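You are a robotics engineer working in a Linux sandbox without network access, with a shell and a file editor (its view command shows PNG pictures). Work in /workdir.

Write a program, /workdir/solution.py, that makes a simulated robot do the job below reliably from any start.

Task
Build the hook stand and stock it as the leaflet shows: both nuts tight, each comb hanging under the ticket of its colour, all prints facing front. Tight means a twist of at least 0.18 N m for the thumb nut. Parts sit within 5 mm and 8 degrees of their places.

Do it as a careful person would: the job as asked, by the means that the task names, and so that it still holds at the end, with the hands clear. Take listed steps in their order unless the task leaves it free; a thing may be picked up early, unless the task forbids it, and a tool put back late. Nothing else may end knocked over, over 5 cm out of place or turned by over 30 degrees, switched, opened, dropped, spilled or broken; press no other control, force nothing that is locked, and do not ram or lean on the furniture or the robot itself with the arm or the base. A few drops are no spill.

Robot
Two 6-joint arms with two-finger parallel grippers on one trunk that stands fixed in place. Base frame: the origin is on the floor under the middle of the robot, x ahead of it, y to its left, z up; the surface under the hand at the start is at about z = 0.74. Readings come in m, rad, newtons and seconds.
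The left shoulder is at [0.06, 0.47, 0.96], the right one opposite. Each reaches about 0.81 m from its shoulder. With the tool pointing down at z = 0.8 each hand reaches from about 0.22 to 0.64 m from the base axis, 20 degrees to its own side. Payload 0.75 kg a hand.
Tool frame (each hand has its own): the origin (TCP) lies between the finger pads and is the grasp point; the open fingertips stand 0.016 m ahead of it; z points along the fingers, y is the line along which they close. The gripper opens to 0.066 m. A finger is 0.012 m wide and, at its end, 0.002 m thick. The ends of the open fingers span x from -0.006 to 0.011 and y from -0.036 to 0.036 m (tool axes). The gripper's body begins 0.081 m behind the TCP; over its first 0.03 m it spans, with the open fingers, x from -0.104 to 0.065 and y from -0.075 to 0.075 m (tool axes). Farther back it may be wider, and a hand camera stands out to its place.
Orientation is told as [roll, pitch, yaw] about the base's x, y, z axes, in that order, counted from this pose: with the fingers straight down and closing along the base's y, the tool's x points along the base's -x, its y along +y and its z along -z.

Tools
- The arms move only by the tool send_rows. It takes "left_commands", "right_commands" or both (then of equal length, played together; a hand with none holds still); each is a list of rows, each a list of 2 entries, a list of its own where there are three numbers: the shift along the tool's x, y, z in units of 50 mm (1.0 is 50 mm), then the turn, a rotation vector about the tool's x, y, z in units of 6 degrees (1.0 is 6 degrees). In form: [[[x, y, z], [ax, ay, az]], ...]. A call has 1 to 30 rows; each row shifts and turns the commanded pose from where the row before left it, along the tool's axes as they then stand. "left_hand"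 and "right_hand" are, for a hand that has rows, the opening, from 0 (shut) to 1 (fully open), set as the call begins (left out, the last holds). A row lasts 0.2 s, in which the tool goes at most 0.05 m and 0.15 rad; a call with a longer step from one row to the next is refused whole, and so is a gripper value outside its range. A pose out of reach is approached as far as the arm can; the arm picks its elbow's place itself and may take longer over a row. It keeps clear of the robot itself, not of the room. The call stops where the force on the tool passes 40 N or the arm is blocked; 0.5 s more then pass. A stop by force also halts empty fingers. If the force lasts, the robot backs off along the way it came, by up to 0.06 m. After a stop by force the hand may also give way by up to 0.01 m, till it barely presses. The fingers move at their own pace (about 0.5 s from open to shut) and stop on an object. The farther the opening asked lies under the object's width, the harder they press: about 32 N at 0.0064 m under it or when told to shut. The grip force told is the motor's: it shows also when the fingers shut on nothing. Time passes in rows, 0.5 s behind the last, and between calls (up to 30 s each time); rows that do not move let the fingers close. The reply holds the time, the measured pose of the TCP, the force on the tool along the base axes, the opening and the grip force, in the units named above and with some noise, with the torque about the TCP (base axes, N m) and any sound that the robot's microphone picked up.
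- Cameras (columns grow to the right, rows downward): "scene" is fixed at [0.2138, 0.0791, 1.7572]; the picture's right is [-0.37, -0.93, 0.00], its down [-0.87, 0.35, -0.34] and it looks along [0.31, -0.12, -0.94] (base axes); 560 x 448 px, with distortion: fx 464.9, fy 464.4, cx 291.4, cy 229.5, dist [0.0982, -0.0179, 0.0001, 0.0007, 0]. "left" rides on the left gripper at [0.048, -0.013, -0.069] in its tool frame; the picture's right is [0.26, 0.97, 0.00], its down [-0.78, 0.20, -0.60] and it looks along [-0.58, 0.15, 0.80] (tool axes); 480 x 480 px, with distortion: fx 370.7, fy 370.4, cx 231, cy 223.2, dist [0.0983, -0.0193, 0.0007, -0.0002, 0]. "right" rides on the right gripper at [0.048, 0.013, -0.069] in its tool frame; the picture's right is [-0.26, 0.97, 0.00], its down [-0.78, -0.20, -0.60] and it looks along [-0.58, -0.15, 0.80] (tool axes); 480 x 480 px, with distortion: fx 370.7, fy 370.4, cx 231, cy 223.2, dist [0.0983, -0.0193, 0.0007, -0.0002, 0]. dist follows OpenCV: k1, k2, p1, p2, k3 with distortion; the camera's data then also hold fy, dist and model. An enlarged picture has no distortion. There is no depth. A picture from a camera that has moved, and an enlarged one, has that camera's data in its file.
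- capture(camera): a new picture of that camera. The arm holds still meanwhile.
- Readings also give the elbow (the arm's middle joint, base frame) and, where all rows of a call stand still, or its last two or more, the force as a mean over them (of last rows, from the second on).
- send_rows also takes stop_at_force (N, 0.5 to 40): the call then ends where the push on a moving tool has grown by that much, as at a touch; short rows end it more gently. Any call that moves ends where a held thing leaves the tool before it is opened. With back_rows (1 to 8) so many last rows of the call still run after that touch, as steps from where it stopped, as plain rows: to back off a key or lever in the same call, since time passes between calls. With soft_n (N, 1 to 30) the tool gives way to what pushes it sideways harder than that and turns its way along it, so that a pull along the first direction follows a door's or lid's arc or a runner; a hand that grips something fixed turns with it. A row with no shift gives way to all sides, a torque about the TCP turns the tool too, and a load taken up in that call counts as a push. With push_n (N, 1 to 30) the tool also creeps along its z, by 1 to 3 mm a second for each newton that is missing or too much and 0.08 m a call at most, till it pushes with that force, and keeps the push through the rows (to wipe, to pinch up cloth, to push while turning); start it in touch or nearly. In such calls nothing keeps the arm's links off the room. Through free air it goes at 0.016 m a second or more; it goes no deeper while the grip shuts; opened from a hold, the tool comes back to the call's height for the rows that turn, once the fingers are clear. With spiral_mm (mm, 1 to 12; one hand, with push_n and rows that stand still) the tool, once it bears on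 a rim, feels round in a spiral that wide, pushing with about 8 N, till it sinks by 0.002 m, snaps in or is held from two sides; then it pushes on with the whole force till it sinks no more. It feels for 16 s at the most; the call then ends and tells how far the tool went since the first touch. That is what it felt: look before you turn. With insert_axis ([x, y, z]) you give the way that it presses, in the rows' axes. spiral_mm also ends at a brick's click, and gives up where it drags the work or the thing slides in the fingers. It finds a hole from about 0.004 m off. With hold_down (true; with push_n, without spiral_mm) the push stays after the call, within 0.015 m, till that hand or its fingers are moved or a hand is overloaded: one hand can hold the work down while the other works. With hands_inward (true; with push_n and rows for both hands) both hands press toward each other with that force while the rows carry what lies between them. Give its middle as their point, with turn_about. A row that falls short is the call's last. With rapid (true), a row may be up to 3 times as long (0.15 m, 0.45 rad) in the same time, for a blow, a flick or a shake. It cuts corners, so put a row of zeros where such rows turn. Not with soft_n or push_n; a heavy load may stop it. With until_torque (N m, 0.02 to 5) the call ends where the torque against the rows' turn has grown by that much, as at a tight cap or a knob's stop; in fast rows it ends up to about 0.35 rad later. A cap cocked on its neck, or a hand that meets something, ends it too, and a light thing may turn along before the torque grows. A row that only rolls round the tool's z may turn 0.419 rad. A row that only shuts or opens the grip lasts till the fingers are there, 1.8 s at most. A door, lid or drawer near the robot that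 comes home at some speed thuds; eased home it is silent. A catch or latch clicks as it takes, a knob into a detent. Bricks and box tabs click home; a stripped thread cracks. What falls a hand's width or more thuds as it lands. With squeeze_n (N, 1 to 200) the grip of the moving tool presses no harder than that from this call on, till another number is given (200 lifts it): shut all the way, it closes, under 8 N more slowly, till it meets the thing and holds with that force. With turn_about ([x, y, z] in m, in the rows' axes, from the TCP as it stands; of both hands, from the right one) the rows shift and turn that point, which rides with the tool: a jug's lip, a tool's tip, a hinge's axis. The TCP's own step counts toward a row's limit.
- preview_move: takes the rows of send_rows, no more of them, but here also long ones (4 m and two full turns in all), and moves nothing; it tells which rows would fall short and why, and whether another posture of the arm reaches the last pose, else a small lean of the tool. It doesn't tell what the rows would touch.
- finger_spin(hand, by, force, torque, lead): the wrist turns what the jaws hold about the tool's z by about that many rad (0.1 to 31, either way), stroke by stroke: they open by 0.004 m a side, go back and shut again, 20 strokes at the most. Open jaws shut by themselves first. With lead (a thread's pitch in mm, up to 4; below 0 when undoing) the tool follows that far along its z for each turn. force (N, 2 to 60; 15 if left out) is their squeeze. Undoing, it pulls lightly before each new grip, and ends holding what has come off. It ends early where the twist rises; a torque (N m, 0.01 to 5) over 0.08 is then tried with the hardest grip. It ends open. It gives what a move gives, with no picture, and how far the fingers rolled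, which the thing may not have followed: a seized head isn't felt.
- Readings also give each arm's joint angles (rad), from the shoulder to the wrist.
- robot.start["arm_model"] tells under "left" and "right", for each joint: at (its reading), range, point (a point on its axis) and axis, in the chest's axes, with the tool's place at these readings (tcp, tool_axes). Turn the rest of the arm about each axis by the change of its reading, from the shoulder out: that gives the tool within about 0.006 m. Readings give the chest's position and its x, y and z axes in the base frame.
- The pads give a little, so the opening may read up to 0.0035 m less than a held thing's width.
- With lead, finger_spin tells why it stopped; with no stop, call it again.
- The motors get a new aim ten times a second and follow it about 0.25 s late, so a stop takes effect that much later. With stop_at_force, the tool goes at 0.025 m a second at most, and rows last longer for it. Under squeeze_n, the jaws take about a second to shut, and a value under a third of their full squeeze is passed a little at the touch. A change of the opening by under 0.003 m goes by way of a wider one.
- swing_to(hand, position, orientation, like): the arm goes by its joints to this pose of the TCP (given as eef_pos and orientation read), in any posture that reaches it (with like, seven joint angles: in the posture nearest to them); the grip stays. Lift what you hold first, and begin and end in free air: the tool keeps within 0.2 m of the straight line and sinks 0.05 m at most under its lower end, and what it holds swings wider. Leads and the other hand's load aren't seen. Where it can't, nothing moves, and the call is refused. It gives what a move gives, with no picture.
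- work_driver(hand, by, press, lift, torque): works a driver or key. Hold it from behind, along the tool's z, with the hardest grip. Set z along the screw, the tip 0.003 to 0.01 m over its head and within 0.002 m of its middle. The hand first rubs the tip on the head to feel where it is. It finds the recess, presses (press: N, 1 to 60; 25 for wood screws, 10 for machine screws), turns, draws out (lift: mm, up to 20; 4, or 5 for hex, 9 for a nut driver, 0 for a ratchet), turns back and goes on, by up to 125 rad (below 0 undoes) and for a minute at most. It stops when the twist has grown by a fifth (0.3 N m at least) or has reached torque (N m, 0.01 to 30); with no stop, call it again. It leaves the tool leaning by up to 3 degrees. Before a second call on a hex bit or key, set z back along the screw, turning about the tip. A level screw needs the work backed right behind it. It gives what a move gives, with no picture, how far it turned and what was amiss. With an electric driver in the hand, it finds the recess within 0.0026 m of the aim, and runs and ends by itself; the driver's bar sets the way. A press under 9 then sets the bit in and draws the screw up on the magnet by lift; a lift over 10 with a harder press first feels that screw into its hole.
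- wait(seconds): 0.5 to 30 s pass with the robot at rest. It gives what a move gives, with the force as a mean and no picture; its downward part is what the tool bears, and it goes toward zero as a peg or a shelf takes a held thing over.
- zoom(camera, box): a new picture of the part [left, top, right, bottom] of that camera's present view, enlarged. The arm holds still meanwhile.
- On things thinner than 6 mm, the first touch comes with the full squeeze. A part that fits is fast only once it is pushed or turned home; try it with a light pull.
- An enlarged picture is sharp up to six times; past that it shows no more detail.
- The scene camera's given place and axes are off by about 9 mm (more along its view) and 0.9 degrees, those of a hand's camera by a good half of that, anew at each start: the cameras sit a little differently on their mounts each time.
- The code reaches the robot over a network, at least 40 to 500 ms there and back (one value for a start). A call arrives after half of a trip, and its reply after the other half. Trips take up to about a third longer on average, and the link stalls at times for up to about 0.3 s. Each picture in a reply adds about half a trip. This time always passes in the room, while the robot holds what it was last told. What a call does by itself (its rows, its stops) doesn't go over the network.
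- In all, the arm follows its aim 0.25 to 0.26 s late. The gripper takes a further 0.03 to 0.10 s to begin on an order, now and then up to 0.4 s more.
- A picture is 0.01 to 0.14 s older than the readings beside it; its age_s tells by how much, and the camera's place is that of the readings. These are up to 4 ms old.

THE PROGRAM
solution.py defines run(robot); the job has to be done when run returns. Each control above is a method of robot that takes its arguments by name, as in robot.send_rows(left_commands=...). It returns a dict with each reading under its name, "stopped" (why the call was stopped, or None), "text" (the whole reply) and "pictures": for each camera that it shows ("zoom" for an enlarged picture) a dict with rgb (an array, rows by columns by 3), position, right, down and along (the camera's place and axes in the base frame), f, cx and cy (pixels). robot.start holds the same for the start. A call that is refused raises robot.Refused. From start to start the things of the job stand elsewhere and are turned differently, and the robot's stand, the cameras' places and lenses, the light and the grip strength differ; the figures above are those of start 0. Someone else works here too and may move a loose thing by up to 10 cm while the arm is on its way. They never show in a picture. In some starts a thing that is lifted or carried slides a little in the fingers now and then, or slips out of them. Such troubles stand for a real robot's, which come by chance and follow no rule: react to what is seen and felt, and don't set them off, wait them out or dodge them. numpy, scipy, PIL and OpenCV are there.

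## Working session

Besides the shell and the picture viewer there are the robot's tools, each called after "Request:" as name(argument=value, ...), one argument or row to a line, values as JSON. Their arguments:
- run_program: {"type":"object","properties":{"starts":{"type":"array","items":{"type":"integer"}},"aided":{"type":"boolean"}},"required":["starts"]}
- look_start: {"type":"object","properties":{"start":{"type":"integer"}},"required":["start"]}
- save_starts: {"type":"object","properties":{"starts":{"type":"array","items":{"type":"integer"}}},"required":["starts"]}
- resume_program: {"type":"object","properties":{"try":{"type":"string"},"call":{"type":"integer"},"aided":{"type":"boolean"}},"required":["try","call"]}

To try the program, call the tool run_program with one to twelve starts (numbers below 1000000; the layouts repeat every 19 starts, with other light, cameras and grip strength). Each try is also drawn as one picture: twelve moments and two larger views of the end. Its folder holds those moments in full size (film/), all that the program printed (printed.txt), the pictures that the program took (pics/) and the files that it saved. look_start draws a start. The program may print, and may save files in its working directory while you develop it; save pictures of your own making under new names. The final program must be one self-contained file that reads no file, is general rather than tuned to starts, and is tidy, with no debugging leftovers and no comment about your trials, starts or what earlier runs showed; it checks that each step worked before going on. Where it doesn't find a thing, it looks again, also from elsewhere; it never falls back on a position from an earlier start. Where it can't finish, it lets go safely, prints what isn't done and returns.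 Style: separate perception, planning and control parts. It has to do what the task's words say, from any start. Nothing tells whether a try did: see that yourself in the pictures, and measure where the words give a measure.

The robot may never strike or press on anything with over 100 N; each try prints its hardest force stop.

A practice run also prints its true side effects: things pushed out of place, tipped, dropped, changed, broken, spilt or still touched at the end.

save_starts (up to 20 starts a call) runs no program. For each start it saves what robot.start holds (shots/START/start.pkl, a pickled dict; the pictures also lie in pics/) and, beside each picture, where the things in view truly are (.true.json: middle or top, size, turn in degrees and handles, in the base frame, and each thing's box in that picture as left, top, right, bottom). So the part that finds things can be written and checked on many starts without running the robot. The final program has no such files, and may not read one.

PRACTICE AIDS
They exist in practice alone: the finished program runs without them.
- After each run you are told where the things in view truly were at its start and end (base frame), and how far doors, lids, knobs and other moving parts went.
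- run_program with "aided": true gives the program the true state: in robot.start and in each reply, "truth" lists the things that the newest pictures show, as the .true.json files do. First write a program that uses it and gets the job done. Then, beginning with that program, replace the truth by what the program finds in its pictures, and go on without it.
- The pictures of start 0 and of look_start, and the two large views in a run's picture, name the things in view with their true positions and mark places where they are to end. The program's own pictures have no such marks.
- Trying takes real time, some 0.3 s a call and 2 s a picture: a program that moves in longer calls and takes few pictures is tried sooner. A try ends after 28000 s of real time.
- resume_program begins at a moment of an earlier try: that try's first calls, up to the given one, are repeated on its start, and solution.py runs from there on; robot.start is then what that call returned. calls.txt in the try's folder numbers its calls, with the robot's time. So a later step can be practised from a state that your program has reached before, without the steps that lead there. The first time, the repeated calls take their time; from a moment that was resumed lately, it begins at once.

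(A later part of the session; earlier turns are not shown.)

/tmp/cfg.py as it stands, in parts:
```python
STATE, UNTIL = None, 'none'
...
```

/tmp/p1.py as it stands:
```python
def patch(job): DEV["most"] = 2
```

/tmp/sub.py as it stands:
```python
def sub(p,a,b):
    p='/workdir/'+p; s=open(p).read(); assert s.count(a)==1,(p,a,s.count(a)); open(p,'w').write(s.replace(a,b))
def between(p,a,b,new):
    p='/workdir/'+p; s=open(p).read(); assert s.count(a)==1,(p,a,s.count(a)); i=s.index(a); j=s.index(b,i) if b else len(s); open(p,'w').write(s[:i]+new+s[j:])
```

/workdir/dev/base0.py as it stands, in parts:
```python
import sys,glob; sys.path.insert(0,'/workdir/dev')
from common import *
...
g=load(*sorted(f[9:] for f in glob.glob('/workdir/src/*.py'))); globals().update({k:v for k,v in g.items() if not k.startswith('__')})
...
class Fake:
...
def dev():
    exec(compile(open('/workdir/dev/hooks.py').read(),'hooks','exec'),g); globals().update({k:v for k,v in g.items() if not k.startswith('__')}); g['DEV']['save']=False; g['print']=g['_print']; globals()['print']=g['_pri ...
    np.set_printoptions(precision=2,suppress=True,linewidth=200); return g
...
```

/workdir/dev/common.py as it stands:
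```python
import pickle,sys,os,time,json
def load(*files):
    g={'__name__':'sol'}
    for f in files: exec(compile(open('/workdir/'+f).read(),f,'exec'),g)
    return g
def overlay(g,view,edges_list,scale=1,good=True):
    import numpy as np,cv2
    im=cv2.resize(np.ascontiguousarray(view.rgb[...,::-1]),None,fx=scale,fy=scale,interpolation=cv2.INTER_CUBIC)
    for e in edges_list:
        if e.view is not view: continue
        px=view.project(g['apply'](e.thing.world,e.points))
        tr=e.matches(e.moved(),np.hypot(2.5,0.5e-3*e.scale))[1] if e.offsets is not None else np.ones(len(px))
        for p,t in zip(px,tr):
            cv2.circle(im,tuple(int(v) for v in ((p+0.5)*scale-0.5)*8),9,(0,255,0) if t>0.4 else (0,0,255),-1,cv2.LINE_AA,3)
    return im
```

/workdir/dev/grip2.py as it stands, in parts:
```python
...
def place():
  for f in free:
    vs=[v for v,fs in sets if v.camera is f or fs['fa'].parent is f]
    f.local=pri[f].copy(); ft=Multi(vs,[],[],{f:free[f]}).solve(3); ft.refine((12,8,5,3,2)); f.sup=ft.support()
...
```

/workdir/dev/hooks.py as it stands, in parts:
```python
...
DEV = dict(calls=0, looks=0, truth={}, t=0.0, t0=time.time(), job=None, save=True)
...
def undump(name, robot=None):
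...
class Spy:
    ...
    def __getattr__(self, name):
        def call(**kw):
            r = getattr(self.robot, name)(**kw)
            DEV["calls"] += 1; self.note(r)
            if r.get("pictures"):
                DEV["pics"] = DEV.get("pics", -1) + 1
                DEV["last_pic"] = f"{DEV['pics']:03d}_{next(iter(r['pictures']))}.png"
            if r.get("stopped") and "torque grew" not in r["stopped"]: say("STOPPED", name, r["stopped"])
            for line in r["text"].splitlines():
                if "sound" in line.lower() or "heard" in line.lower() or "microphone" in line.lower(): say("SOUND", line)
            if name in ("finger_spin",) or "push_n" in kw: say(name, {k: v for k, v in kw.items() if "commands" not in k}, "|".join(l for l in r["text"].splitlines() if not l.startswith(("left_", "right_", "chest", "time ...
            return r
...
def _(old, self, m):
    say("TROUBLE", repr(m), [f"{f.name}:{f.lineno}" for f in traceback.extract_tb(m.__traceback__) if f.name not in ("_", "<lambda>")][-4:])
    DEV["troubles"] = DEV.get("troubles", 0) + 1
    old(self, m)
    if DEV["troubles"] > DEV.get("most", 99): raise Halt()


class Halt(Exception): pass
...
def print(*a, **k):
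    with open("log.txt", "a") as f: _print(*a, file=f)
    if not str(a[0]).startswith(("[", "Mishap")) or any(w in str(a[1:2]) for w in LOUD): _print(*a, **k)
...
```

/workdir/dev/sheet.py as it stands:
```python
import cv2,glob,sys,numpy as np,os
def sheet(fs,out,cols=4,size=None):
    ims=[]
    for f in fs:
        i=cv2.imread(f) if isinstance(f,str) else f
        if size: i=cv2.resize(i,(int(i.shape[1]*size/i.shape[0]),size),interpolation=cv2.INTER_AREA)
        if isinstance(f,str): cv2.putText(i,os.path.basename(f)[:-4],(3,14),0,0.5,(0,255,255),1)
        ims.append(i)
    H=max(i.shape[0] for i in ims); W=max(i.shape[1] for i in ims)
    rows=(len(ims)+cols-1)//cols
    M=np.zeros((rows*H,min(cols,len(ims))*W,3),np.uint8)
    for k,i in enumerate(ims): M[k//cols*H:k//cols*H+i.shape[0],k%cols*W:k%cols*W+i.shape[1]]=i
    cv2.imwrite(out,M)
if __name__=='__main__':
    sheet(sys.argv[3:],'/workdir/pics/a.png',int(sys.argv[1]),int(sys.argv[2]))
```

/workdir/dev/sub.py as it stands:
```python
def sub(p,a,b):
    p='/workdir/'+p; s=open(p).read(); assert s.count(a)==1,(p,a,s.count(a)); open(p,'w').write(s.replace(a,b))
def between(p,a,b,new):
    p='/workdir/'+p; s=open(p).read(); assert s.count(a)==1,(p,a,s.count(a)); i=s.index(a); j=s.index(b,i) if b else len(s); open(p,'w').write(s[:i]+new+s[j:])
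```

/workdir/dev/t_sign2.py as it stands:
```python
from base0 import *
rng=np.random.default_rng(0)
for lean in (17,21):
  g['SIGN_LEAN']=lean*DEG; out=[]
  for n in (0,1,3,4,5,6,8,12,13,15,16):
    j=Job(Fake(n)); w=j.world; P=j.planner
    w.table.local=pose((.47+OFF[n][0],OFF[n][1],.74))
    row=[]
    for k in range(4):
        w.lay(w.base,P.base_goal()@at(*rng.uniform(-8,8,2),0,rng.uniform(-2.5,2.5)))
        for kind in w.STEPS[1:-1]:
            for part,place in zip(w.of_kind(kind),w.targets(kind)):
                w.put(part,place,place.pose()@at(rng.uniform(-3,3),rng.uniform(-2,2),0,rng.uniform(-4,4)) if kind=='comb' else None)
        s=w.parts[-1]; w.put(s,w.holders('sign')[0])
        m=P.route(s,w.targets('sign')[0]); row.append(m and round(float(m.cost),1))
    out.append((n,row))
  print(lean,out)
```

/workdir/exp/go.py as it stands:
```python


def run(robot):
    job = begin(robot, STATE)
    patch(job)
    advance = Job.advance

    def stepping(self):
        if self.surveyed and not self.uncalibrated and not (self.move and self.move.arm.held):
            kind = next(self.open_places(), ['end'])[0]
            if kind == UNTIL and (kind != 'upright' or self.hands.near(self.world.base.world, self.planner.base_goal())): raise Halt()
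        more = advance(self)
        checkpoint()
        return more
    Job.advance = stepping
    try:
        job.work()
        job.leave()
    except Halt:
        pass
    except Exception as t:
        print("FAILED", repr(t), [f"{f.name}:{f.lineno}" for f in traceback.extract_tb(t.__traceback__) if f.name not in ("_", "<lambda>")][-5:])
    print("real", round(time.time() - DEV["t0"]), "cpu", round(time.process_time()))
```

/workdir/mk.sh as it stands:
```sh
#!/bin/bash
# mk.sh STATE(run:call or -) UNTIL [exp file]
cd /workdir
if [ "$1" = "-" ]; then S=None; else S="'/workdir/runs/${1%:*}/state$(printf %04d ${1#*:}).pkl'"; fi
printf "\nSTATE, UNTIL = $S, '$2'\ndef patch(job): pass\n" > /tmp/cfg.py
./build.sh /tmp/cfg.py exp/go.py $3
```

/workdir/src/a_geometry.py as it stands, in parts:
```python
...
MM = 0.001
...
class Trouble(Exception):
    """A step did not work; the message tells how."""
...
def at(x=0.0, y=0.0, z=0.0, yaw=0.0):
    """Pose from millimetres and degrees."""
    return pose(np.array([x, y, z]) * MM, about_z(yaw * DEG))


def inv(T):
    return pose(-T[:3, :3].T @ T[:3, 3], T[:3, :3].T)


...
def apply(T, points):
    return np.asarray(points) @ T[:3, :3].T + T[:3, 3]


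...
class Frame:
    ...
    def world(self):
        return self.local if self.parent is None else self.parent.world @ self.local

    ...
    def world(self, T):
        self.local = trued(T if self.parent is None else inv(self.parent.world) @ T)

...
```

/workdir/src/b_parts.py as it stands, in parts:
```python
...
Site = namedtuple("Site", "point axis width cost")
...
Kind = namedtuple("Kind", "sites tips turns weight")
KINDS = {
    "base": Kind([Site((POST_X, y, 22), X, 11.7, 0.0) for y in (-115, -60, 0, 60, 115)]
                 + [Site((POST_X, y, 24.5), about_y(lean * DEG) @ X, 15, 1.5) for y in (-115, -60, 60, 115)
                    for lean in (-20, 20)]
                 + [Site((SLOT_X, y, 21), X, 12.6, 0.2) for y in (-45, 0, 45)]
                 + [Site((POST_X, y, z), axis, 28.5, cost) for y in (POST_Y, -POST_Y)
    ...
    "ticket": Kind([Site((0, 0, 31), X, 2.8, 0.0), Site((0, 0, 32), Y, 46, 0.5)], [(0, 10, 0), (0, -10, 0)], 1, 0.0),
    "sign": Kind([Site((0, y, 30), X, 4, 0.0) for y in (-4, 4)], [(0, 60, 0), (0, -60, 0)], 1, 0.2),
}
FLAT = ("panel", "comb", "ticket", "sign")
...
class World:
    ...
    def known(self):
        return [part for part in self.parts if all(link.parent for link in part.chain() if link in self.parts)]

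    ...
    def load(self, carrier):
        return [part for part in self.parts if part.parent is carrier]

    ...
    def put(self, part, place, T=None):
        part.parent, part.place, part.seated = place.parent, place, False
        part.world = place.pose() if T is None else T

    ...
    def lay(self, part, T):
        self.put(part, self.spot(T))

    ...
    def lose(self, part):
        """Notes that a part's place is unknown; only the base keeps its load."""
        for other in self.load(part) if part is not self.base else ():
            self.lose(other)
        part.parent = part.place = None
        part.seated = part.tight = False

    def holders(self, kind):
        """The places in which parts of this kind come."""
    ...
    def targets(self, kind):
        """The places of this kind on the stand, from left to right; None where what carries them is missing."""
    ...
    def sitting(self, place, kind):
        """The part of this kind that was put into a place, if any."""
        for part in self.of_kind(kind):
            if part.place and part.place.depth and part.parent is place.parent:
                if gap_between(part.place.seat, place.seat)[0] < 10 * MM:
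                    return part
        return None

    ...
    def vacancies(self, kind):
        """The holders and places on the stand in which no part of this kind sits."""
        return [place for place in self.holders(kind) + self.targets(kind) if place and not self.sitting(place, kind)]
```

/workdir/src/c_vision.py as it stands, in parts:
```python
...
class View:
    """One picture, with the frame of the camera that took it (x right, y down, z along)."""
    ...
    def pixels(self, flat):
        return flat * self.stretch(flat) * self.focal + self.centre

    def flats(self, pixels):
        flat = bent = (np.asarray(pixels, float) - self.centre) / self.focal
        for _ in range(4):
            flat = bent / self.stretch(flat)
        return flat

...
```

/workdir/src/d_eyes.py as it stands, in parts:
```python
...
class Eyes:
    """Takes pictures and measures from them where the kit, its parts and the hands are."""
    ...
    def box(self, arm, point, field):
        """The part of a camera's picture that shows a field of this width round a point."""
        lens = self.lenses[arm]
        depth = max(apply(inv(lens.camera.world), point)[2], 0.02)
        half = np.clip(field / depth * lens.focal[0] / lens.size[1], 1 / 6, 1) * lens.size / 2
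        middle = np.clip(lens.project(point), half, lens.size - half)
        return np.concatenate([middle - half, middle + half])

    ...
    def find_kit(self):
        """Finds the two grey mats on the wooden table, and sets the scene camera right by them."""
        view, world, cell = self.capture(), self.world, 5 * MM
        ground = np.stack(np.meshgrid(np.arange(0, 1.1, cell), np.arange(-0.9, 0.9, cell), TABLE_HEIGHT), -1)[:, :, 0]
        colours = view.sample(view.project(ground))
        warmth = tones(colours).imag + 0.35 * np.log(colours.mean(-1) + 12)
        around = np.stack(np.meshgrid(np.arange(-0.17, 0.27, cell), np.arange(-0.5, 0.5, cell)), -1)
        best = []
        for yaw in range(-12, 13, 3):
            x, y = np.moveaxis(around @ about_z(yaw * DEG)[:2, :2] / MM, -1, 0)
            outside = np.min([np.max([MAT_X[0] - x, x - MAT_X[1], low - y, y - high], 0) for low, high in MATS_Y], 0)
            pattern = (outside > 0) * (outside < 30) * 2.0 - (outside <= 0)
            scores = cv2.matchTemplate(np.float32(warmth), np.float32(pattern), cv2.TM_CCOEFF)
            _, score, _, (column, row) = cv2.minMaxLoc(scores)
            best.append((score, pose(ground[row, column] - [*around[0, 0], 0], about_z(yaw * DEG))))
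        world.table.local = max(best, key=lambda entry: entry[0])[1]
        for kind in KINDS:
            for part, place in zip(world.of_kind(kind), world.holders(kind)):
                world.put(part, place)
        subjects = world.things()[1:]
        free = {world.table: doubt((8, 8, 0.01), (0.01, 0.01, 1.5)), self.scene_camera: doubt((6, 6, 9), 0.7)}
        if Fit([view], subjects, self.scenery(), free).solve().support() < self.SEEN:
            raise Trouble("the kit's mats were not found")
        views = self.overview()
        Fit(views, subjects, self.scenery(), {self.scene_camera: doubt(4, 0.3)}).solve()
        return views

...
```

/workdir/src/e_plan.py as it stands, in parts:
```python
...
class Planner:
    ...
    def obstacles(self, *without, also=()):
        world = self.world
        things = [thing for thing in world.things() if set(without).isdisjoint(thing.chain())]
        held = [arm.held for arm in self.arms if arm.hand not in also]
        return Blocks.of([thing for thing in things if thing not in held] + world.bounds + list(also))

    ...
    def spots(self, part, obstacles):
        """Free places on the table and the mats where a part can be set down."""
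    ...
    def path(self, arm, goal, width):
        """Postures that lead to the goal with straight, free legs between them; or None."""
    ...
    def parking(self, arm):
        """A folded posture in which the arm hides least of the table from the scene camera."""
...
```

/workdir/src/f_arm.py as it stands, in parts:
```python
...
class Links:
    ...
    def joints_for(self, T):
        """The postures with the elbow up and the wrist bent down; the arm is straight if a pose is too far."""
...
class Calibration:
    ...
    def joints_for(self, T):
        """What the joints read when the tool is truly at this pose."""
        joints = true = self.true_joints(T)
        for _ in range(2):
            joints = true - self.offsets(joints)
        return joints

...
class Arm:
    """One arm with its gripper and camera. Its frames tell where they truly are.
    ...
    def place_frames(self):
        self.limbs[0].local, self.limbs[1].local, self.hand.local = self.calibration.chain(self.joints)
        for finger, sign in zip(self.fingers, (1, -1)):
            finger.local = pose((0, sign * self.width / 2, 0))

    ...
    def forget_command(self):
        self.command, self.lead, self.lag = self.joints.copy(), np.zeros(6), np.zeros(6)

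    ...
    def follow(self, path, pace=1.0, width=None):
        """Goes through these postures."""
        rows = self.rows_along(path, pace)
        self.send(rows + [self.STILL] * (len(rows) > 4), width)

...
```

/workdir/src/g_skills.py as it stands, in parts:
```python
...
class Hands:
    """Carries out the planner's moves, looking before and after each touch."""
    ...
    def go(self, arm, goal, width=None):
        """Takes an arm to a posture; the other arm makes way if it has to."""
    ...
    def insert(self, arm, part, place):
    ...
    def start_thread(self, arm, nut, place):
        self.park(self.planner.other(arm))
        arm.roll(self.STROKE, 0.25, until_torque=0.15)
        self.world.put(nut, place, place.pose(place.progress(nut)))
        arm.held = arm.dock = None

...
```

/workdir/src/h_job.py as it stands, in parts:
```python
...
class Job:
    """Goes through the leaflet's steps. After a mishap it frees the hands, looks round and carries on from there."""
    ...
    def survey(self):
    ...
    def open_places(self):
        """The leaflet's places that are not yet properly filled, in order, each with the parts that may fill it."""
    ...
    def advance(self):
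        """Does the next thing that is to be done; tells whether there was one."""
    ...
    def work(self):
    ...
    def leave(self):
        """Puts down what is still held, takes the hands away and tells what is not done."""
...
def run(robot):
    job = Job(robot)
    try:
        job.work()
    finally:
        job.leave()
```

```bash
cd /workdir && python3 - <<'EOF'
import sys; sys.path.insert(0, "/workdir/dev")
from sub import *
sub("src/b_parts.py", '''    "sign": Kind([Site((0, y, 30), X, 4, 0.0) for y in (-4, 4)], [(0, 60, 0), (0, -60, 0)], 1, 0.2),''',
'''    "sign": Kind([Site((0, y, 30), X, 4, abs(y) / 60) for y in range(-44, 45, 8)], [(0, 60, 0), (0, -60, 0)], 1, 0.2),''')
EOF
cd dev && sed -i 's/row.append(m and round(float(m.cost),1))/row.append(m and (round(float(m.cost),1),round(apply(m.grasp,PINCH)[1]*1e3)))/; s/for lean in (17,21)/for lean in (17,)/' t_sign2.py && time python3 t_sign2.py
```

```text
17 [(0, [(1.0, 4), (3.3, -4), (1.1, 4), (1.9, -12)]), (1, [(2.1, -12), (1.9, -12), (1.6, -12), (2.7, -12)]), (3, [(3.5, -20), (2.4, -4), (2.6, -4), (3.4, -20)]), (4, [(0.7, 4), (1.1, 4), (0.7, 4), (0.9, 4)]), (5, [(0.6, 4), (0.9, 4), (0.6, 4), (1.0, 4)]), (6, [(0.6, 4), (0.8, 4), (0.6, 4), (1.0, 4)]), (8, [(0.9, 4), (1.1, 4), (0.9, 4), (0.6, 4)]), (12, [(0.6, 4), (0.8, 4), (0.6, 4), (1.2, 4)]), (13, [(0.6, 4), (0.9, 4), (0.9, 4), (0.8, 4)]), (15, [(1.7, 4), (2.7, -4), (2.3, -4), (1.0, 4)]), (16, [(2.2, -12), (1.5, -12), (1.4, -12), (1.6, -12)])]
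real	0m29.244s
user	0m29.238s
sys	0m0.148s
```

```bash
cd /workdir && python3 - <<'EOF'
import sys; sys.path.insert(0, "/workdir/dev")
from sub import *
sub("exp/go.py", "        more = advance(self)\n", "        if time.time() > DEV.get('stop', 1e99): raise Halt()\n        more = advance(self)\n")
sub("exp/go.py", "    except Halt:\n        pass\n", "    except Halt:\n        print('halted at', next(job.open_places(), ['end'])[0], 'call', DEV['calls'])\n")
sub("dev/hooks.py", '''if DEV["troubles"] > DEV.get("most", 99): raise Halt()''', '''if DEV["troubles"] > DEV.get("most", 99) or self.in_a_row >= DEV.get("row", 99): raise Halt()''')
EOF
cat > batch.sh <<'EOF'
#!/bin/bash
# batch.sh MINUTES [STATE] [UNTIL] [ROW] [MOST]
cd /workdir
echo "def patch(job): DEV.update(most=${5:-6}, row=${4:-3}, stop=$(( $(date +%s) + $1 * 60 )))" > /tmp/p1.py
./mk.sh ${2:--} ${3:-none} /tmp/p1.py
EOF
chmod +x batch.sh; ./batch.sh 55; df -h /workdir | tail -1; du -sh runs
```

```text
/dev/vda        252G  2.2G   79G   3% /
686M	runs
```

Request:
run_program(
  starts=[20,26,27,31,23,29,24,37],
  aided=true,
)

```text
start 20: the program ran to its end; ended at 7 s after 6 calls; force stops 0; side effects: none; picture: runs/030_start20/film.png
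truly, at the start (base frame, m): hook stand base middle [0.464, -0.115, 0.762], turned -89.0 degrees; upright middle [0.555, 0.145, 0.829], turned -90.0 degrees; upright middle [0.555, 0.205, 0.829], turned -90.0 degrees; dotted back panel middle [0.42, 0.28, 0.812], turned 0.0 degrees; hook bar middle [0.358, -0.092, 0.751], turned 92.0 degrees; display hook middle [0.334, -0.333, 0.779], turned -90.0 degrees; green comb middle [0.547, -0.435, 0.801], turned -90.0 degrees; green ticket middle [0.365, 0.14, 0.766], turned -90.0 degrees; display hook middle [0.334, -0.385, 0.779], turned -90.0 degrees; pink comb middle [0.467, -0.355, 0.801], turned -90.0 degrees; pink ticket middle [0.445, 0.14, 0.766], turned -90.0 degrees; display hook middle [0.334, -0.437, 0.779], turned -90.0 degrees; orange comb middle [0.547, -0.355, 0.801], turned -90.0 degrees; orange ticket middle [0.365, 0.21, 0.766], turned -90.0 degrees; display hook middle [0.334, -0.489, 0.779], turned -90.0 degrees; purple comb middle [0.467, -0.435, 0.801], turned -90.0 degrees
truly, at the end (base frame, m): hook stand base middle [0.464, -0.115, 0.762], turned -89.0 degrees; upright middle [0.555, 0.145, 0.829], turned -90.0 degrees; upright middle [0.555, 0.205, 0.829], turned -90.0 degrees; dotted back panel middle [0.42, 0.28, 0.812], turned 0.0 degrees; hook bar middle [0.358, -0.092, 0.751], turned 92.0 degrees; display hook middle [0.334, -0.333, 0.779], turned -90.0 degrees; green comb middle [0.547, -0.435, 0.801], turned -90.0 degrees; green ticket middle [0.365, 0.14, 0.766], turned -90.0 degrees; display hook middle [0.334, -0.385, 0.779], turned -90.0 degrees; pink comb middle [0.467, -0.355, 0.801], turned -90.0 degrees; pink ticket middle [0.445, 0.14, 0.766], turned -90.0 degrees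; display hook middle [0.334, -0.437, 0.779], turned -90.0 degrees; orange comb middle [0.547, -0.355, 0.801], turned -90.0 degrees; orange ticket middle [0.365, 0.21, 0.766], turned -90.0 degrees; display hook middle [0.334, -0.489, 0.779], turned -90.0 degrees; purple comb middle [0.467, -0.435, 0.801], turned -90.0 degrees
FAILED KeyError('base') ['locate:1343', 'search:1321', 'candidates:1316', 'vacancies:641', 'targets:601']
real 11 cpu 4

start 26: the program ran to its end; ended at 8 s after 6 calls; force stops 0; side effects: none; picture: runs/030_start26/film.png
truly, at the start (base frame, m): hook stand base middle [0.562, 0.025, 0.762], turned 93.0 degrees; upright middle [0.605, 0.245, 0.829], turned -90.0 degrees; upright middle [0.605, 0.305, 0.829], turned -90.0 degrees; dotted back panel middle [0.47, 0.38, 0.812], turned 0.0 degrees; hook bar middle [0.453, -0.015, 0.751], turned -91.0 degrees; display hook middle [0.384, -0.233, 0.779], turned -90.0 degrees; green comb middle [0.597, -0.335, 0.801], turned -90.0 degrees; green ticket middle [0.415, 0.24, 0.766], turned -90.0 degrees; display hook middle [0.384, -0.285, 0.779], turned -90.0 degrees; pink comb middle [0.517, -0.255, 0.801], turned -90.0 degrees; pink ticket middle [0.495, 0.24, 0.766], turned -90.0 degrees; display hook middle [0.384, -0.337, 0.779], turned -90.0 degrees; orange comb middle [0.597, -0.255, 0.801], turned -90.0 degrees; orange ticket middle [0.415, 0.31, 0.766], turned -90.0 degrees; display hook middle [0.384, -0.389, 0.779], turned -90.0 degrees; purple comb middle [0.517, -0.335, 0.801], turned -90.0 degrees
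truly, at the end (base frame, m): hook stand base middle [0.562, 0.025, 0.762], turned 93.0 degrees; upright middle [0.605, 0.245, 0.829], turned -90.0 degrees; upright middle [0.605, 0.305, 0.829], turned -90.0 degrees; dotted back panel middle [0.47, 0.38, 0.812], turned 0.0 degrees; hook bar middle [0.453, -0.015, 0.751], turned -91.0 degrees; display hook middle [0.384, -0.233, 0.779], turned -90.0 degrees; green comb middle [0.597, -0.335, 0.801], turned -90.0 degrees; green ticket middle [0.415, 0.24, 0.766], turned -90.0 degrees; display hook middle [0.384, -0.285, 0.779], turned -90.0 degrees; pink comb middle [0.517, -0.255, 0.801], turned -90.0 degrees; pink ticket middle [0.495, 0.24, 0.766], turned -90.0 degrees; display hook middle [0.384, -0.337, 0.779], turned -90.0 degrees; orange comb middle [0.597, -0.255, 0.801], turned -90.0 degrees; orange ticket middle [0.415, 0.31, 0.766], turned -90.0 degrees; display hook middle [0.384, -0.389, 0.779], turned -90.0 degrees; purple comb middle [0.517, -0.335, 0.801], turned -90.0 degrees
FAILED KeyError('base') ['locate:1343', 'search:1321', 'candidates:1316', 'vacancies:641', 'targets:601']
real 12 cpu 4

start 27: the program ran to its end; ended at 8 s after 6 calls; force stops 0; side effects: none; picture: runs/030_start27/film.png
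truly, at the start (base frame, m): hook stand base middle [0.543, 0.086, 0.762], turned -89.0 degrees; upright middle [0.605, 0.345, 0.829], turned -90.0 degrees; upright middle [0.605, 0.405, 0.829], turned -90.0 degrees; dotted back panel middle [0.47, 0.48, 0.812], turned 0.0 degrees; hook bar middle [0.396, 0.1, 0.751], turned -91.0 degrees; display hook middle [0.384, -0.133, 0.779], turned -90.0 degrees; green comb middle [0.597, -0.235, 0.801], turned -90.0 degrees; green ticket middle [0.415, 0.34, 0.766], turned -90.0 degrees; display hook middle [0.384, -0.185, 0.779], turned -90.0 degrees; pink comb middle [0.517, -0.155, 0.801], turned -90.0 degrees; pink ticket middle [0.495, 0.34, 0.766], turned -90.0 degrees; display hook middle [0.384, -0.237, 0.779], turned -90.0 degrees; orange comb middle [0.597, -0.155, 0.801], turned -90.0 degrees; orange ticket middle [0.415, 0.41, 0.766], turned -90.0 degrees; display hook middle [0.384, -0.289, 0.779], turned -90.0 degrees; purple comb middle [0.517, -0.235, 0.801], turned -90.0 degrees
truly, at the end (base frame, m): hook stand base middle [0.543, 0.086, 0.762], turned -89.0 degrees; upright middle [0.605, 0.345, 0.829], turned -90.0 degrees; upright middle [0.605, 0.405, 0.829], turned -90.0 degrees; dotted back panel middle [0.47, 0.48, 0.812], turned 0.0 degrees; hook bar middle [0.396, 0.1, 0.751], turned -91.0 degrees; display hook middle [0.384, -0.133, 0.779], turned -90.0 degrees; green comb middle [0.597, -0.235, 0.801], turned -90.0 degrees; green ticket middle [0.415, 0.34, 0.766], turned -90.0 degrees; display hook middle [0.384, -0.185, 0.779], turned -90.0 degrees; pink comb middle [0.517, -0.155, 0.801], turned -90.0 degrees; pink ticket middle [0.495, 0.34, 0.766], turned -90.0 degrees; display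 hook middle [0.384, -0.237, 0.779], turned -90.0 degrees; orange comb middle [0.597, -0.155, 0.801], turned -90.0 degrees; orange ticket middle [0.415, 0.41, 0.766], turned -90.0 degrees; display hook middle [0.384, -0.289, 0.779], turned -90.0 degrees; purple comb middle [0.517, -0.235, 0.801], turned -90.0 degrees
FAILED KeyError('base') ['locate:1343', 'search:1321', 'candidates:1316', 'vacancies:641', 'targets:601']
real 13 cpu 4

start 31: the program ran to its end; ended at 8 s after 6 calls; force stops 0; side effects: none; picture: runs/030_start31/film.png
truly, at the start (base frame, m): hook stand base middle [0.62, 0.049, 0.762], turned -91.0 degrees; upright middle [0.655, 0.295, 0.829], turned -90.0 degrees; upright middle [0.655, 0.355, 0.829], turned -90.0 degrees; dotted back panel middle [0.52, 0.43, 0.812], turned 0.0 degrees; hook bar middle [0.453, 0.045, 0.751], turned -89.0 degrees; display hook middle [0.434, -0.183, 0.779], turned -90.0 degrees; green comb middle [0.647, -0.285, 0.801], turned -90.0 degrees; green ticket middle [0.465, 0.29, 0.766], turned -90.0 degrees; display hook middle [0.434, -0.235, 0.779], turned -90.0 degrees; pink comb middle [0.567, -0.205, 0.801], turned -90.0 degrees; pink ticket middle [0.545, 0.29, 0.766], turned -90.0 degrees; display hook middle [0.434, -0.287, 0.779], turned -90.0 degrees; orange comb middle [0.647, -0.205, 0.801], turned -90.0 degrees; orange ticket middle [0.465, 0.36, 0.766], turned -90.0 degrees; display hook middle [0.434, -0.339, 0.779], turned -90.0 degrees; purple comb middle [0.567, -0.285, 0.801], turned -90.0 degrees
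truly, at the end (base frame, m): hook stand base middle [0.62, 0.049, 0.762], turned -91.0 degrees; upright middle [0.655, 0.295, 0.829], turned -90.0 degrees; upright middle [0.655, 0.355, 0.829], turned -90.0 degrees; dotted back panel middle [0.52, 0.43, 0.812], turned 0.0 degrees; hook bar middle [0.453, 0.045, 0.751], turned -89.0 degrees; display hook middle [0.434, -0.183, 0.779], turned -90.0 degrees; green comb middle [0.647, -0.285, 0.801], turned -90.0 degrees; green ticket middle [0.465, 0.29, 0.766], turned -90.0 degrees; display hook middle [0.434, -0.235, 0.779], turned -90.0 degrees; pink comb middle [0.567, -0.205, 0.801], turned -90.0 degrees; pink ticket middle [0.545, 0.29, 0.766], turned -90.0 degrees; display hook middle [0.434, -0.287, 0.779], turned -90.0 degrees; orange comb middle [0.647, -0.205, 0.801], turned -90.0 degrees; orange ticket middle [0.465, 0.36, 0.766], turned -90.0 degrees; display hook middle [0.434, -0.339, 0.779], turned -90.0 degrees; purple comb middle [0.567, -0.285, 0.801], turned -90.0 degrees
FAILED KeyError('base') ['locate:1343', 'search:1321', 'candidates:1316', 'vacancies:641', 'targets:601']
real 13 cpu 4

start 23: the program ran to its end; ended at 7 s after 6 calls; force stops 0; side effects: none; picture: runs/030_start23/film.png
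truly, at the start (base frame, m): hook stand base middle [0.534, 0.041, 0.762], turned -87.0 degrees; upright middle [0.555, 0.295, 0.829], turned -90.0 degrees; upright middle [0.555, 0.355, 0.829], turned -90.0 degrees; dotted back panel middle [0.42, 0.43, 0.812], turned 0.0 degrees; hook bar middle [0.39, 0.047, 0.751], turned 89.0 degrees; display hook middle [0.334, -0.183, 0.779], turned -90.0 degrees; green comb middle [0.547, -0.285, 0.801], turned -90.0 degrees; green ticket middle [0.365, 0.29, 0.766], turned -90.0 degrees; display hook middle [0.334, -0.235, 0.779], turned -90.0 degrees; pink comb middle [0.467, -0.205, 0.801], turned -90.0 degrees; pink ticket middle [0.445, 0.29, 0.766], turned -90.0 degrees; display hook middle [0.334, -0.287, 0.779], turned -90.0 degrees; orange comb middle [0.547, -0.205, 0.801], turned -90.0 degrees; orange ticket middle [0.365, 0.36, 0.766], turned -90.0 degrees; display hook middle [0.334, -0.339, 0.779], turned -90.0 degrees; purple comb middle [0.467, -0.285, 0.801], turned -90.0 degrees
truly, at the end (base frame, m): hook stand base middle [0.534, 0.041, 0.762], turned -87.0 degrees; upright middle [0.555, 0.295, 0.829], turned -90.0 degrees; upright middle [0.555, 0.355, 0.829], turned -90.0 degrees; dotted back panel middle [0.42, 0.43, 0.812], turned 0.0 degrees; hook bar middle [0.39, 0.047, 0.751], turned 89.0 degrees; display hook middle [0.334, -0.183, 0.779], turned -90.0 degrees; green comb middle [0.547, -0.285, 0.801], turned -90.0 degrees; green ticket middle [0.365, 0.29, 0.766], turned -90.0 degrees; display hook middle [0.334, -0.235, 0.779], turned -90.0 degrees; pink comb middle [0.467, -0.205, 0.801], turned -90.0 degrees; pink ticket middle [0.445, 0.29, 0.766], turned -90.0 degrees; display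 hook middle [0.334, -0.287, 0.779], turned -90.0 degrees; orange comb middle [0.547, -0.205, 0.801], turned -90.0 degrees; orange ticket middle [0.365, 0.36, 0.766], turned -90.0 degrees; display hook middle [0.334, -0.339, 0.779], turned -90.0 degrees; purple comb middle [0.467, -0.285, 0.801], turned -90.0 degrees
FAILED KeyError('base') ['locate:1343', 'search:1321', 'candidates:1316', 'vacancies:641', 'targets:601']
real 13 cpu 4

start 29: the program ran to its end; ended at 7 s after 6 calls; force stops 0; side effects: none; picture: runs/030_start29/film.png
truly, at the start (base frame, m): hook stand base middle [0.549, 0.093, 0.762], turned 86.0 degrees; upright middle [0.605, 0.345, 0.829], turned -90.0 degrees; upright middle [0.605, 0.405, 0.829], turned -90.0 degrees; dotted back panel middle [0.47, 0.48, 0.812], turned 0.0 degrees; hook bar middle [0.411, 0.098, 0.751], turned -100.0 degrees; display hook middle [0.384, -0.133, 0.779], turned -90.0 degrees; green comb middle [0.597, -0.235, 0.801], turned -90.0 degrees; green ticket middle [0.415, 0.34, 0.766], turned -90.0 degrees; display hook middle [0.384, -0.185, 0.779], turned -90.0 degrees; pink comb middle [0.517, -0.155, 0.801], turned -90.0 degrees; pink ticket middle [0.495, 0.34, 0.766], turned -90.0 degrees; display hook middle [0.384, -0.237, 0.779], turned -90.0 degrees; orange comb middle [0.597, -0.155, 0.801], turned -90.0 degrees; orange ticket middle [0.415, 0.41, 0.766], turned -90.0 degrees; display hook middle [0.384, -0.289, 0.779], turned -90.0 degrees; purple comb middle [0.517, -0.235, 0.801], turned -90.0 degrees
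truly, at the end (base frame, m): hook stand base middle [0.549, 0.093, 0.762], turned 86.0 degrees; upright middle [0.605, 0.345, 0.829], turned -90.0 degrees; upright middle [0.605, 0.405, 0.829], turned -90.0 degrees; dotted back panel middle [0.47, 0.48, 0.812], turned 0.0 degrees; hook bar middle [0.411, 0.098, 0.751], turned -100.0 degrees; display hook middle [0.384, -0.133, 0.779], turned -90.0 degrees; green comb middle [0.597, -0.235, 0.801], turned -90.0 degrees; green ticket middle [0.415, 0.34, 0.766], turned -90.0 degrees; display hook middle [0.384, -0.185, 0.779], turned -90.0 degrees; pink comb middle [0.517, -0.155, 0.801], turned -90.0 degrees; pink ticket middle [0.495, 0.34, 0.766], turned -90.0 degrees; display hook middle [0.384, -0.237, 0.779], turned -90.0 degrees; orange comb middle [0.597, -0.155, 0.801], turned -90.0 degrees; orange ticket middle [0.415, 0.41, 0.766], turned -90.0 degrees; display hook middle [0.384, -0.289, 0.779], turned -90.0 degrees; purple comb middle [0.517, -0.235, 0.801], turned -90.0 degrees
FAILED KeyError('base') ['locate:1343', 'search:1321', 'candidates:1316', 'vacancies:641', 'targets:601']
real 13 cpu 4

start 24: the program ran to its end; ended at 7 s after 6 calls; force stops 0; side effects: none; picture: runs/030_start24/film.png
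truly, at the start (base frame, m): hook stand base middle [0.507, -0.009, 0.762], turned -80.0 degrees; upright middle [0.605, 0.245, 0.829], turned -90.0 degrees; upright middle [0.605, 0.305, 0.829], turned -90.0 degrees; dotted back panel middle [0.47, 0.38, 0.812], turned 0.0 degrees; hook bar middle [0.292, -0.134, 0.751], turned -88.0 degrees; display hook middle [0.384, -0.233, 0.779], turned -90.0 degrees; green comb middle [0.597, -0.335, 0.801], turned -90.0 degrees; green ticket middle [0.415, 0.24, 0.766], turned -90.0 degrees; display hook middle [0.384, -0.285, 0.779], turned -90.0 degrees; pink comb middle [0.517, -0.255, 0.801], turned -90.0 degrees; pink ticket middle [0.495, 0.24, 0.766], turned -90.0 degrees; display hook middle [0.384, -0.337, 0.779], turned -90.0 degrees; orange comb middle [0.597, -0.255, 0.801], turned -90.0 degrees; orange ticket middle [0.415, 0.31, 0.766], turned -90.0 degrees; display hook middle [0.384, -0.389, 0.779], turned -90.0 degrees; purple comb middle [0.517, -0.335, 0.801], turned -90.0 degrees
truly, at the end (base frame, m): hook stand base middle [0.507, -0.009, 0.762], turned -80.0 degrees; upright middle [0.605, 0.245, 0.829], turned -90.0 degrees; upright middle [0.605, 0.305, 0.829], turned -90.0 degrees; dotted back panel middle [0.47, 0.38, 0.812], turned 0.0 degrees; hook bar middle [0.292, -0.134, 0.751], turned -88.0 degrees; display hook middle [0.384, -0.233, 0.779], turned -90.0 degrees; green comb middle [0.597, -0.335, 0.801], turned -90.0 degrees; green ticket middle [0.415, 0.24, 0.766], turned -90.0 degrees; display hook middle [0.384, -0.285, 0.779], turned -90.0 degrees; pink comb middle [0.517, -0.255, 0.801], turned -90.0 degrees; pink ticket middle [0.495, 0.24, 0.766], turned -90.0 degrees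; display hook middle [0.384, -0.337, 0.779], turned -90.0 degrees; orange comb middle [0.597, -0.255, 0.801], turned -90.0 degrees; orange ticket middle [0.415, 0.31, 0.766], turned -90.0 degrees; display hook middle [0.384, -0.389, 0.779], turned -90.0 degrees; purple comb middle [0.517, -0.335, 0.801], turned -90.0 degrees
FAILED KeyError('base') ['locate:1343', 'search:1321', 'candidates:1316', 'vacancies:641', 'targets:601']
real 12 cpu 4

start 37: the program ran to its end; ended at 11 s after 6 calls; force stops 0; side effects: none; picture: runs/030_start37/film.png
truly, at the start (base frame, m): hook stand base middle [0.541, 0.051, 0.762], turned -84.0 degrees; upright middle [0.605, 0.295, 0.829], turned -90.0 degrees; upright middle [0.605, 0.355, 0.829], turned -90.0 degrees; dotted back panel middle [0.47, 0.43, 0.812], turned 0.0 degrees; hook bar middle [0.408, 0.047, 0.751], turned -85.0 degrees; display hook middle [0.384, -0.183, 0.779], turned -90.0 degrees; green comb middle [0.597, -0.285, 0.801], turned -90.0 degrees; green ticket middle [0.415, 0.29, 0.766], turned -90.0 degrees; display hook middle [0.384, -0.235, 0.779], turned -90.0 degrees; pink comb middle [0.517, -0.205, 0.801], turned -90.0 degrees; pink ticket middle [0.495, 0.29, 0.766], turned -90.0 degrees; display hook middle [0.384, -0.287, 0.779], turned -90.0 degrees; orange comb middle [0.597, -0.205, 0.801], turned -90.0 degrees; orange ticket middle [0.415, 0.36, 0.766], turned -90.0 degrees; display hook middle [0.384, -0.339, 0.779], turned -90.0 degrees; purple comb middle [0.517, -0.285, 0.801], turned -90.0 degrees
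truly, at the end (base frame, m): hook stand base middle [0.541, 0.051, 0.762], turned -84.0 degrees; upright middle [0.605, 0.295, 0.829], turned -90.0 degrees; upright middle [0.605, 0.355, 0.829], turned -90.0 degrees; dotted back panel middle [0.47, 0.43, 0.812], turned 0.0 degrees; hook bar middle [0.408, 0.047, 0.751], turned -85.0 degrees; display hook middle [0.384, -0.183, 0.779], turned -90.0 degrees; green comb middle [0.597, -0.285, 0.801], turned -90.0 degrees; green ticket middle [0.415, 0.29, 0.766], turned -90.0 degrees; display hook middle [0.384, -0.235, 0.779], turned -90.0 degrees; pink comb middle [0.517, -0.205, 0.801], turned -90.0 degrees; pink ticket middle [0.495, 0.29, 0.766], turned -90.0 degrees; display hook middle [0.384, -0.287, 0.779], turned -90.0 degrees; orange comb middle [0.597, -0.205, 0.801], turned -90.0 degrees; orange ticket middle [0.415, 0.36, 0.766], turned -90.0 degrees; display hook middle [0.384, -0.339, 0.779], turned -90.0 degrees; purple comb middle [0.517, -0.285, 0.801], turned -90.0 degrees
FAILED KeyError('base') ['locate:1343', 'search:1321', 'candidates:1316', 'vacancies:641', 'targets:601']
real 13 cpu 4
```

```bash
cd /workdir && python3 - <<'EOF'
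import sys; sys.path.insert(0, "/workdir/dev")
from sub import *
sub("src/b_parts.py", '''        return [place for place in self.holders(kind) + self.targets(kind) if place and not self.sitting(place, kind)]''',
'''        places = self.holders(kind) + (self.targets(kind) if self.base.parent and kind != "base" else [])
        return [place for place in places if place and not self.sitting(place, kind)]''')
EOF
cat > dev/dry.py <<'EOF'
"""Dry run: real planner and job, ideal arms, no vision after the survey.  dry.py N|STATEFILE [fault seed]"""
from base0 import *
import time, traceback, os
dev(); from base0 import *
g['say']=lambda *a: LOG.append(" ".join(map(str,a)))
LOG=[]
arg=sys.argv[1]; seed=int(sys.argv[2]) if len(sys.argv)>2 else None
rng=np.random.default_rng(seed)
W={}
def send(self, rows, width=None, **o):
    DEV['calls']+=1
    self.joints=self.command-self.lead; self.reply=dict(self.reply); self.reply['stopped']=None
    if width is not None: self.width=max(min(width,.066), W.get(self.side,0)-.0009 if width==0 else 0)
    if o.get('until_torque') in (0.1,0.28) and (o['until_torque']>.2 or rng.random()<.5): self.reply['stopped']='torque grew'; self.place_frames(); self.forget_command(); raise Trouble('torque')
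    if seed is not None and self.held and rng.random()<.002: self.width=0.0; LOG.append('FAULT slip'); W['drop']=self.held
    self.place_frames(); self.lag=np.zeros(6)
def steer(aims):
    for a,T in aims.items(): a.joints=a.command=a.calibration.joints_for(T); a.lead=np.zeros(6); a.place_frames()
    return True
g['steer']=steer
if arg.isdigit():
    j=Job(Fake(int(arg))); DEV['job']=j
    f=Arm.follow; Arm.follow=lambda *a,**k:None; j.survey(); Arm.follow=f
    for p in j.world.parts:
        if not p.parent: print('not found',p.name); j.world.lay(p,j.world.table.world@at(-140,rng.uniform(-150,150),0)) if p.kind=='nut' else j.world.put(p,j.world.vacancies(p.kind)[0])
    j.doubted=set()
    Arm.send=send
    for a in j.arms: a.follow([j.planner.parking(a)],width=.066)
else:
    j=undump(arg,None); DEV['job']=j; j.mishaps=Trouble,; Arm.send=send
    for p in j.world.parts: p.tips=np.array(KINDS[p.kind].tips)*MM
    for a in j.arms: a.forget_command()
grip=Hands.grip
def grip2(self,m): W[m.arm.side]=m.width; return grip(self,m)
Hands.grip=grip2
class F:
    def __init__(s,focus): s.seen={p:.8 for p in focus}
    def spread(s,*a): return np.zeros(6)
DEV['fit']=F([])
def sight(self,views,part,others=()):
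    if W.get('drop') is part: return False
    return not (seed is not None and rng.random()<.01)
def locate(self,views,part):
    W.pop('drop',None); w=self.world; w.lose(part)
    vac=w.vacancies(part.kind)
    if part.kind in FLAT or part.kind=='upright': w.put(part,vac[0])
    else: sp=j.planner.spots(part,j.planner.obstacles(part)); w.put(part,sp[rng.integers(len(sp))])
    return .9
Eyes.capture=lambda s,a=None:None; Eyes.zooms=lambda s,*a:[]; Eyes.measure=lambda s,v,focus=(),scale=1:F(focus); Eyes.sight=sight
Eyes.calibrate=lambda *a:True; Eyes.absent=lambda s,v,p: seed is not None and rng.random()<.1; Eyes.locate=locate
t=time.time()
try: j.work(); j.leave()
except Exception: traceback.print_exc()
open(f'/tmp/dry_{os.path.basename(os.path.dirname(arg)) or arg}_{seed}.txt','w').write("\n".join(LOG))
print(arg,'calls',DEV['calls'],f'{time.time()-t:.0f}s',' '.join((l.split()[1][:3] if l.split()[2] in('left','right') else l.split()[2][:3])+l.split(' cost ')[0].split()[-1][0].upper()+l.split(' cost ')[1][:3] if l.startswith('CARRY') else l[:5] for l in LOG if l.startswith(('CARRY','SLIDE','TROUB','FAULT'))))
EOF
cd dev && (timeout 560 python3 dry.py 1 & timeout 560 python3 dry.py 7; wait) 2>&1 | cut -c1-400
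```

```text
not found nut
not found pink comb
Mishap: the bar cannot be put out of the base's way.
Mishap: the bar cannot be put out of the base's way.
Mishap: the bar cannot be put out of the base's way.
Mishap: the bar cannot be put out of the base's way.
Mishap: the bar cannot be put out of the base's way.
Mishap: the bar cannot be put out of the base's way.
Mishap: the bar cannot be put out of the base's way.
Mishap: the bar cannot be put out of the base's way.
Mishap: the bar cannot be put out of the base's way.
Mishap: the bar cannot be put out of the base's way.
Not in place: upright, upright, panel, bar, nut, nut, hook, hook, hook, hook, comb, comb, comb, comb, ticket, ticket, ticket, ticket, sign.
7 calls 12 14s TROUB TROUB TROUB TROUB TROUB TROUB TROUB TROUB TROUB TROUB
not found bar
not found pink comb
Mishap: no upright can be brought to its place.
Mishap: no upright can be brought to its place.
Mishap: no upright can be brought to its place.
Mishap: no upright can be brought to its place.
Mishap: no upright can be brought to its place.
Mishap: no upright can be brought to its place.
Mishap: no upright can be brought to its place.
Mishap: no upright can be brought to its place.
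Mishap: no upright can be brought to its place.
Mishap: no upright can be brought to its place.
Not in place: upright, upright, panel, bar, nut, nut, hook, hook, hook, hook, comb, comb, comb, comb, ticket, ticket, ticket, ticket, sign.
1 calls 12 533s TROUB TROUB TROUB TROUB TROUB TROUB TROUB TROUB TROUB TROUB
```

```bash
cd /workdir && ls runs/030_start20/pics runs/029_start3/pics | head -30; python3 -c "
import json
for n in (7,16):
  t=json.load(open(f'shots/{n}/pics/000_scene.true.json'))['things']; print([(x['name'][:9],x.get('centre'),x.get('yaw')) for x in t if 'bar' in x['name'] or 'nut' in x['name'] or 'base' in x['name']], len(t))"; ls shots
```

```text
runs/029_start3/pics:
000_left.json
000_left.png
000_right.json
000_right.png
000_scene.json
000_scene.png
004_scene.json
004_scene.png
005_zoom.json
005_zoom.png
006_zoom.json
006_zoom.png
007_zoom.json
007_zoom.png
010_left.json
010_left.png
012_left.json
012_left.png
015_left.json
015_left.png
018_left.json
018_left.png
022_right.json
022_right.png
025_right.json
025_right.png
027_right.json
027_right.png
031_right.json
[('hook stan', [0.562, 0.026, 0.762], 93.0), ('hook bar', [0.453, -0.014, 0.751], -91.0)] 16
[('hook stan', [0.591, -0.103, 0.762], -92.0), ('hook bar', [0.425, -0.1, 0.751], -92.0)] 16
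0
1
10
11
12
13
14
15
16
17
18
2
3
4
5
6
7
8
9
```

```bash
cd /workdir && ls runs/030_start20/pics | tr '\n' ' '; cat >> dev/base0.py <<'EOF'
def readpic(f):
    p=json.load(open(f[:-4]+'.json')); p['rgb']=cv2.imread(f)[...,::-1]; return p
class Hybrid(Fake):
    """the survey pictures of a run; further zooms are cut from the best of them"""
    def __init__(s,run):
        n=int(run.split('start')[1]); Fake.__init__(s,n%19); d=f'/workdir/runs/{run}/pics/'
        s.start['pictures']['scene']=readpic(d+'000_scene.png')
        s.files=[f for f in sorted(glob.glob(d+'*.png')) if '/000_' not in f][:4]; s.pics=[readpic(f) for f in s.files]; s.k=0
    def capture(s,camera): s.k=1; return {'pictures':{camera:s.pics[0]},'text':''}
    def zoom(s,camera,box):
        if s.k<4: s.k+=1; return {'pictures':{'zoom':s.pics[s.k-1]},'text':''}
        v=View(s.pics[0],None); k=v.size[0]/(box[2]-box[0]); f=s.pics[0]['f']*k; lo=v.flats(np.array([(box[0]+box[2])/2,(box[1]+box[3])/2])); c=v.size/2-lo*f
        p=min(s.pics[1:],key=lambda p:np.abs(View(p,None).pixels(lo)-v.size/2).max()); u=View(p,None)
        G=np.stack(np.meshgrid(*map(np.arange,v.size)),-1); im=cv2.remap(p['rgb'],np.float32(u.pixels((G-c)/f)),None,cv2.INTER_CUBIC)
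        q={k:p[k] for k in('position','right','down','along')}; q.update(rgb=im,f=f,cx=c[0],cy=c[1]); return {'pictures':{'zoom':q},'text':''}
EOF
python3 - <<'EOF'
import sys; sys.path.insert(0, "/workdir/dev")
from sub import *
between("dev/dry.py", "if arg.isdigit():", "else:\n    j=undump", '''if not arg.endswith('.pkl'):
    j=Job(Hybrid(arg)); DEV['job']=j; Arm.send=send; j.survey()
    print(arg,[(p.name,(apply(inv(j.world.table.world),p.world[:3,3])*1e3).round().tolist()) for p in j.world.known() if not p.place.depth],'doubted',[p.name for p in j.doubted])
''')
sub("dev/dry.py", "t=time.time()\n", "t=time.time(); DEV['row']=2 if seed is None else 99\n")
sub("dev/dry.py", "except Exception: traceback.print_exc()", "except Halt: pass\nexcept Exception: traceback.print_exc()")
EOF
cd dev && (timeout 560 python3 dry.py 030_start20 & timeout 560 python3 dry.py 030_start26; wait) 2>&1 | cut -c1-400
```

```text
000_left.json 000_left.png 000_right.json 000_right.png 000_scene.json 000_scene.png 004_scene.json 004_scene.png 005_zoom.json 005_zoom.png 006_zoom.json 006_zoom.png 007_zoom.json 007_zoom.png 030_start20 [('base', [94.0, -15.0, 0.0]), ('nut', [-89.0, -109.0, 17.0]), ('nut', [-79.0, 29.0, 0.0])] doubted ['bar']
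Mishap: no bar can be brought to its place.
Mishap: no bar can be brought to its place.
030_start20 calls 156 26s nutR5.2 SLIDE uprL3.2 uprR2.1 uprL0.1 panL1.1 TROUB TROUB
030_start26 [('base', [142.0, 25.0, -0.0]), ('bar', [33.0, -15.0, 0.0]), ('nut', [-48.0, -125.0, 0.0]), ('nut', [-69.0, -38.0, 0.0])] doubted []
The stand is built and stocked.
030_start26 calls 625 80s nutR7.2 nutL4.8 barR6.0 SLIDE SLIDE uprL2.8 uprL0.1 panL0.2 barR1.6 nutL0.5 nutR2.8 hooR2.8 hooR0.9 hooR0.5 hooR0.3 comR0.7 comR0.5 comR0.6 comR0.3 ticL1.2 ticL0.4 ticL0.2 ticL0.0 sigL0.6
```

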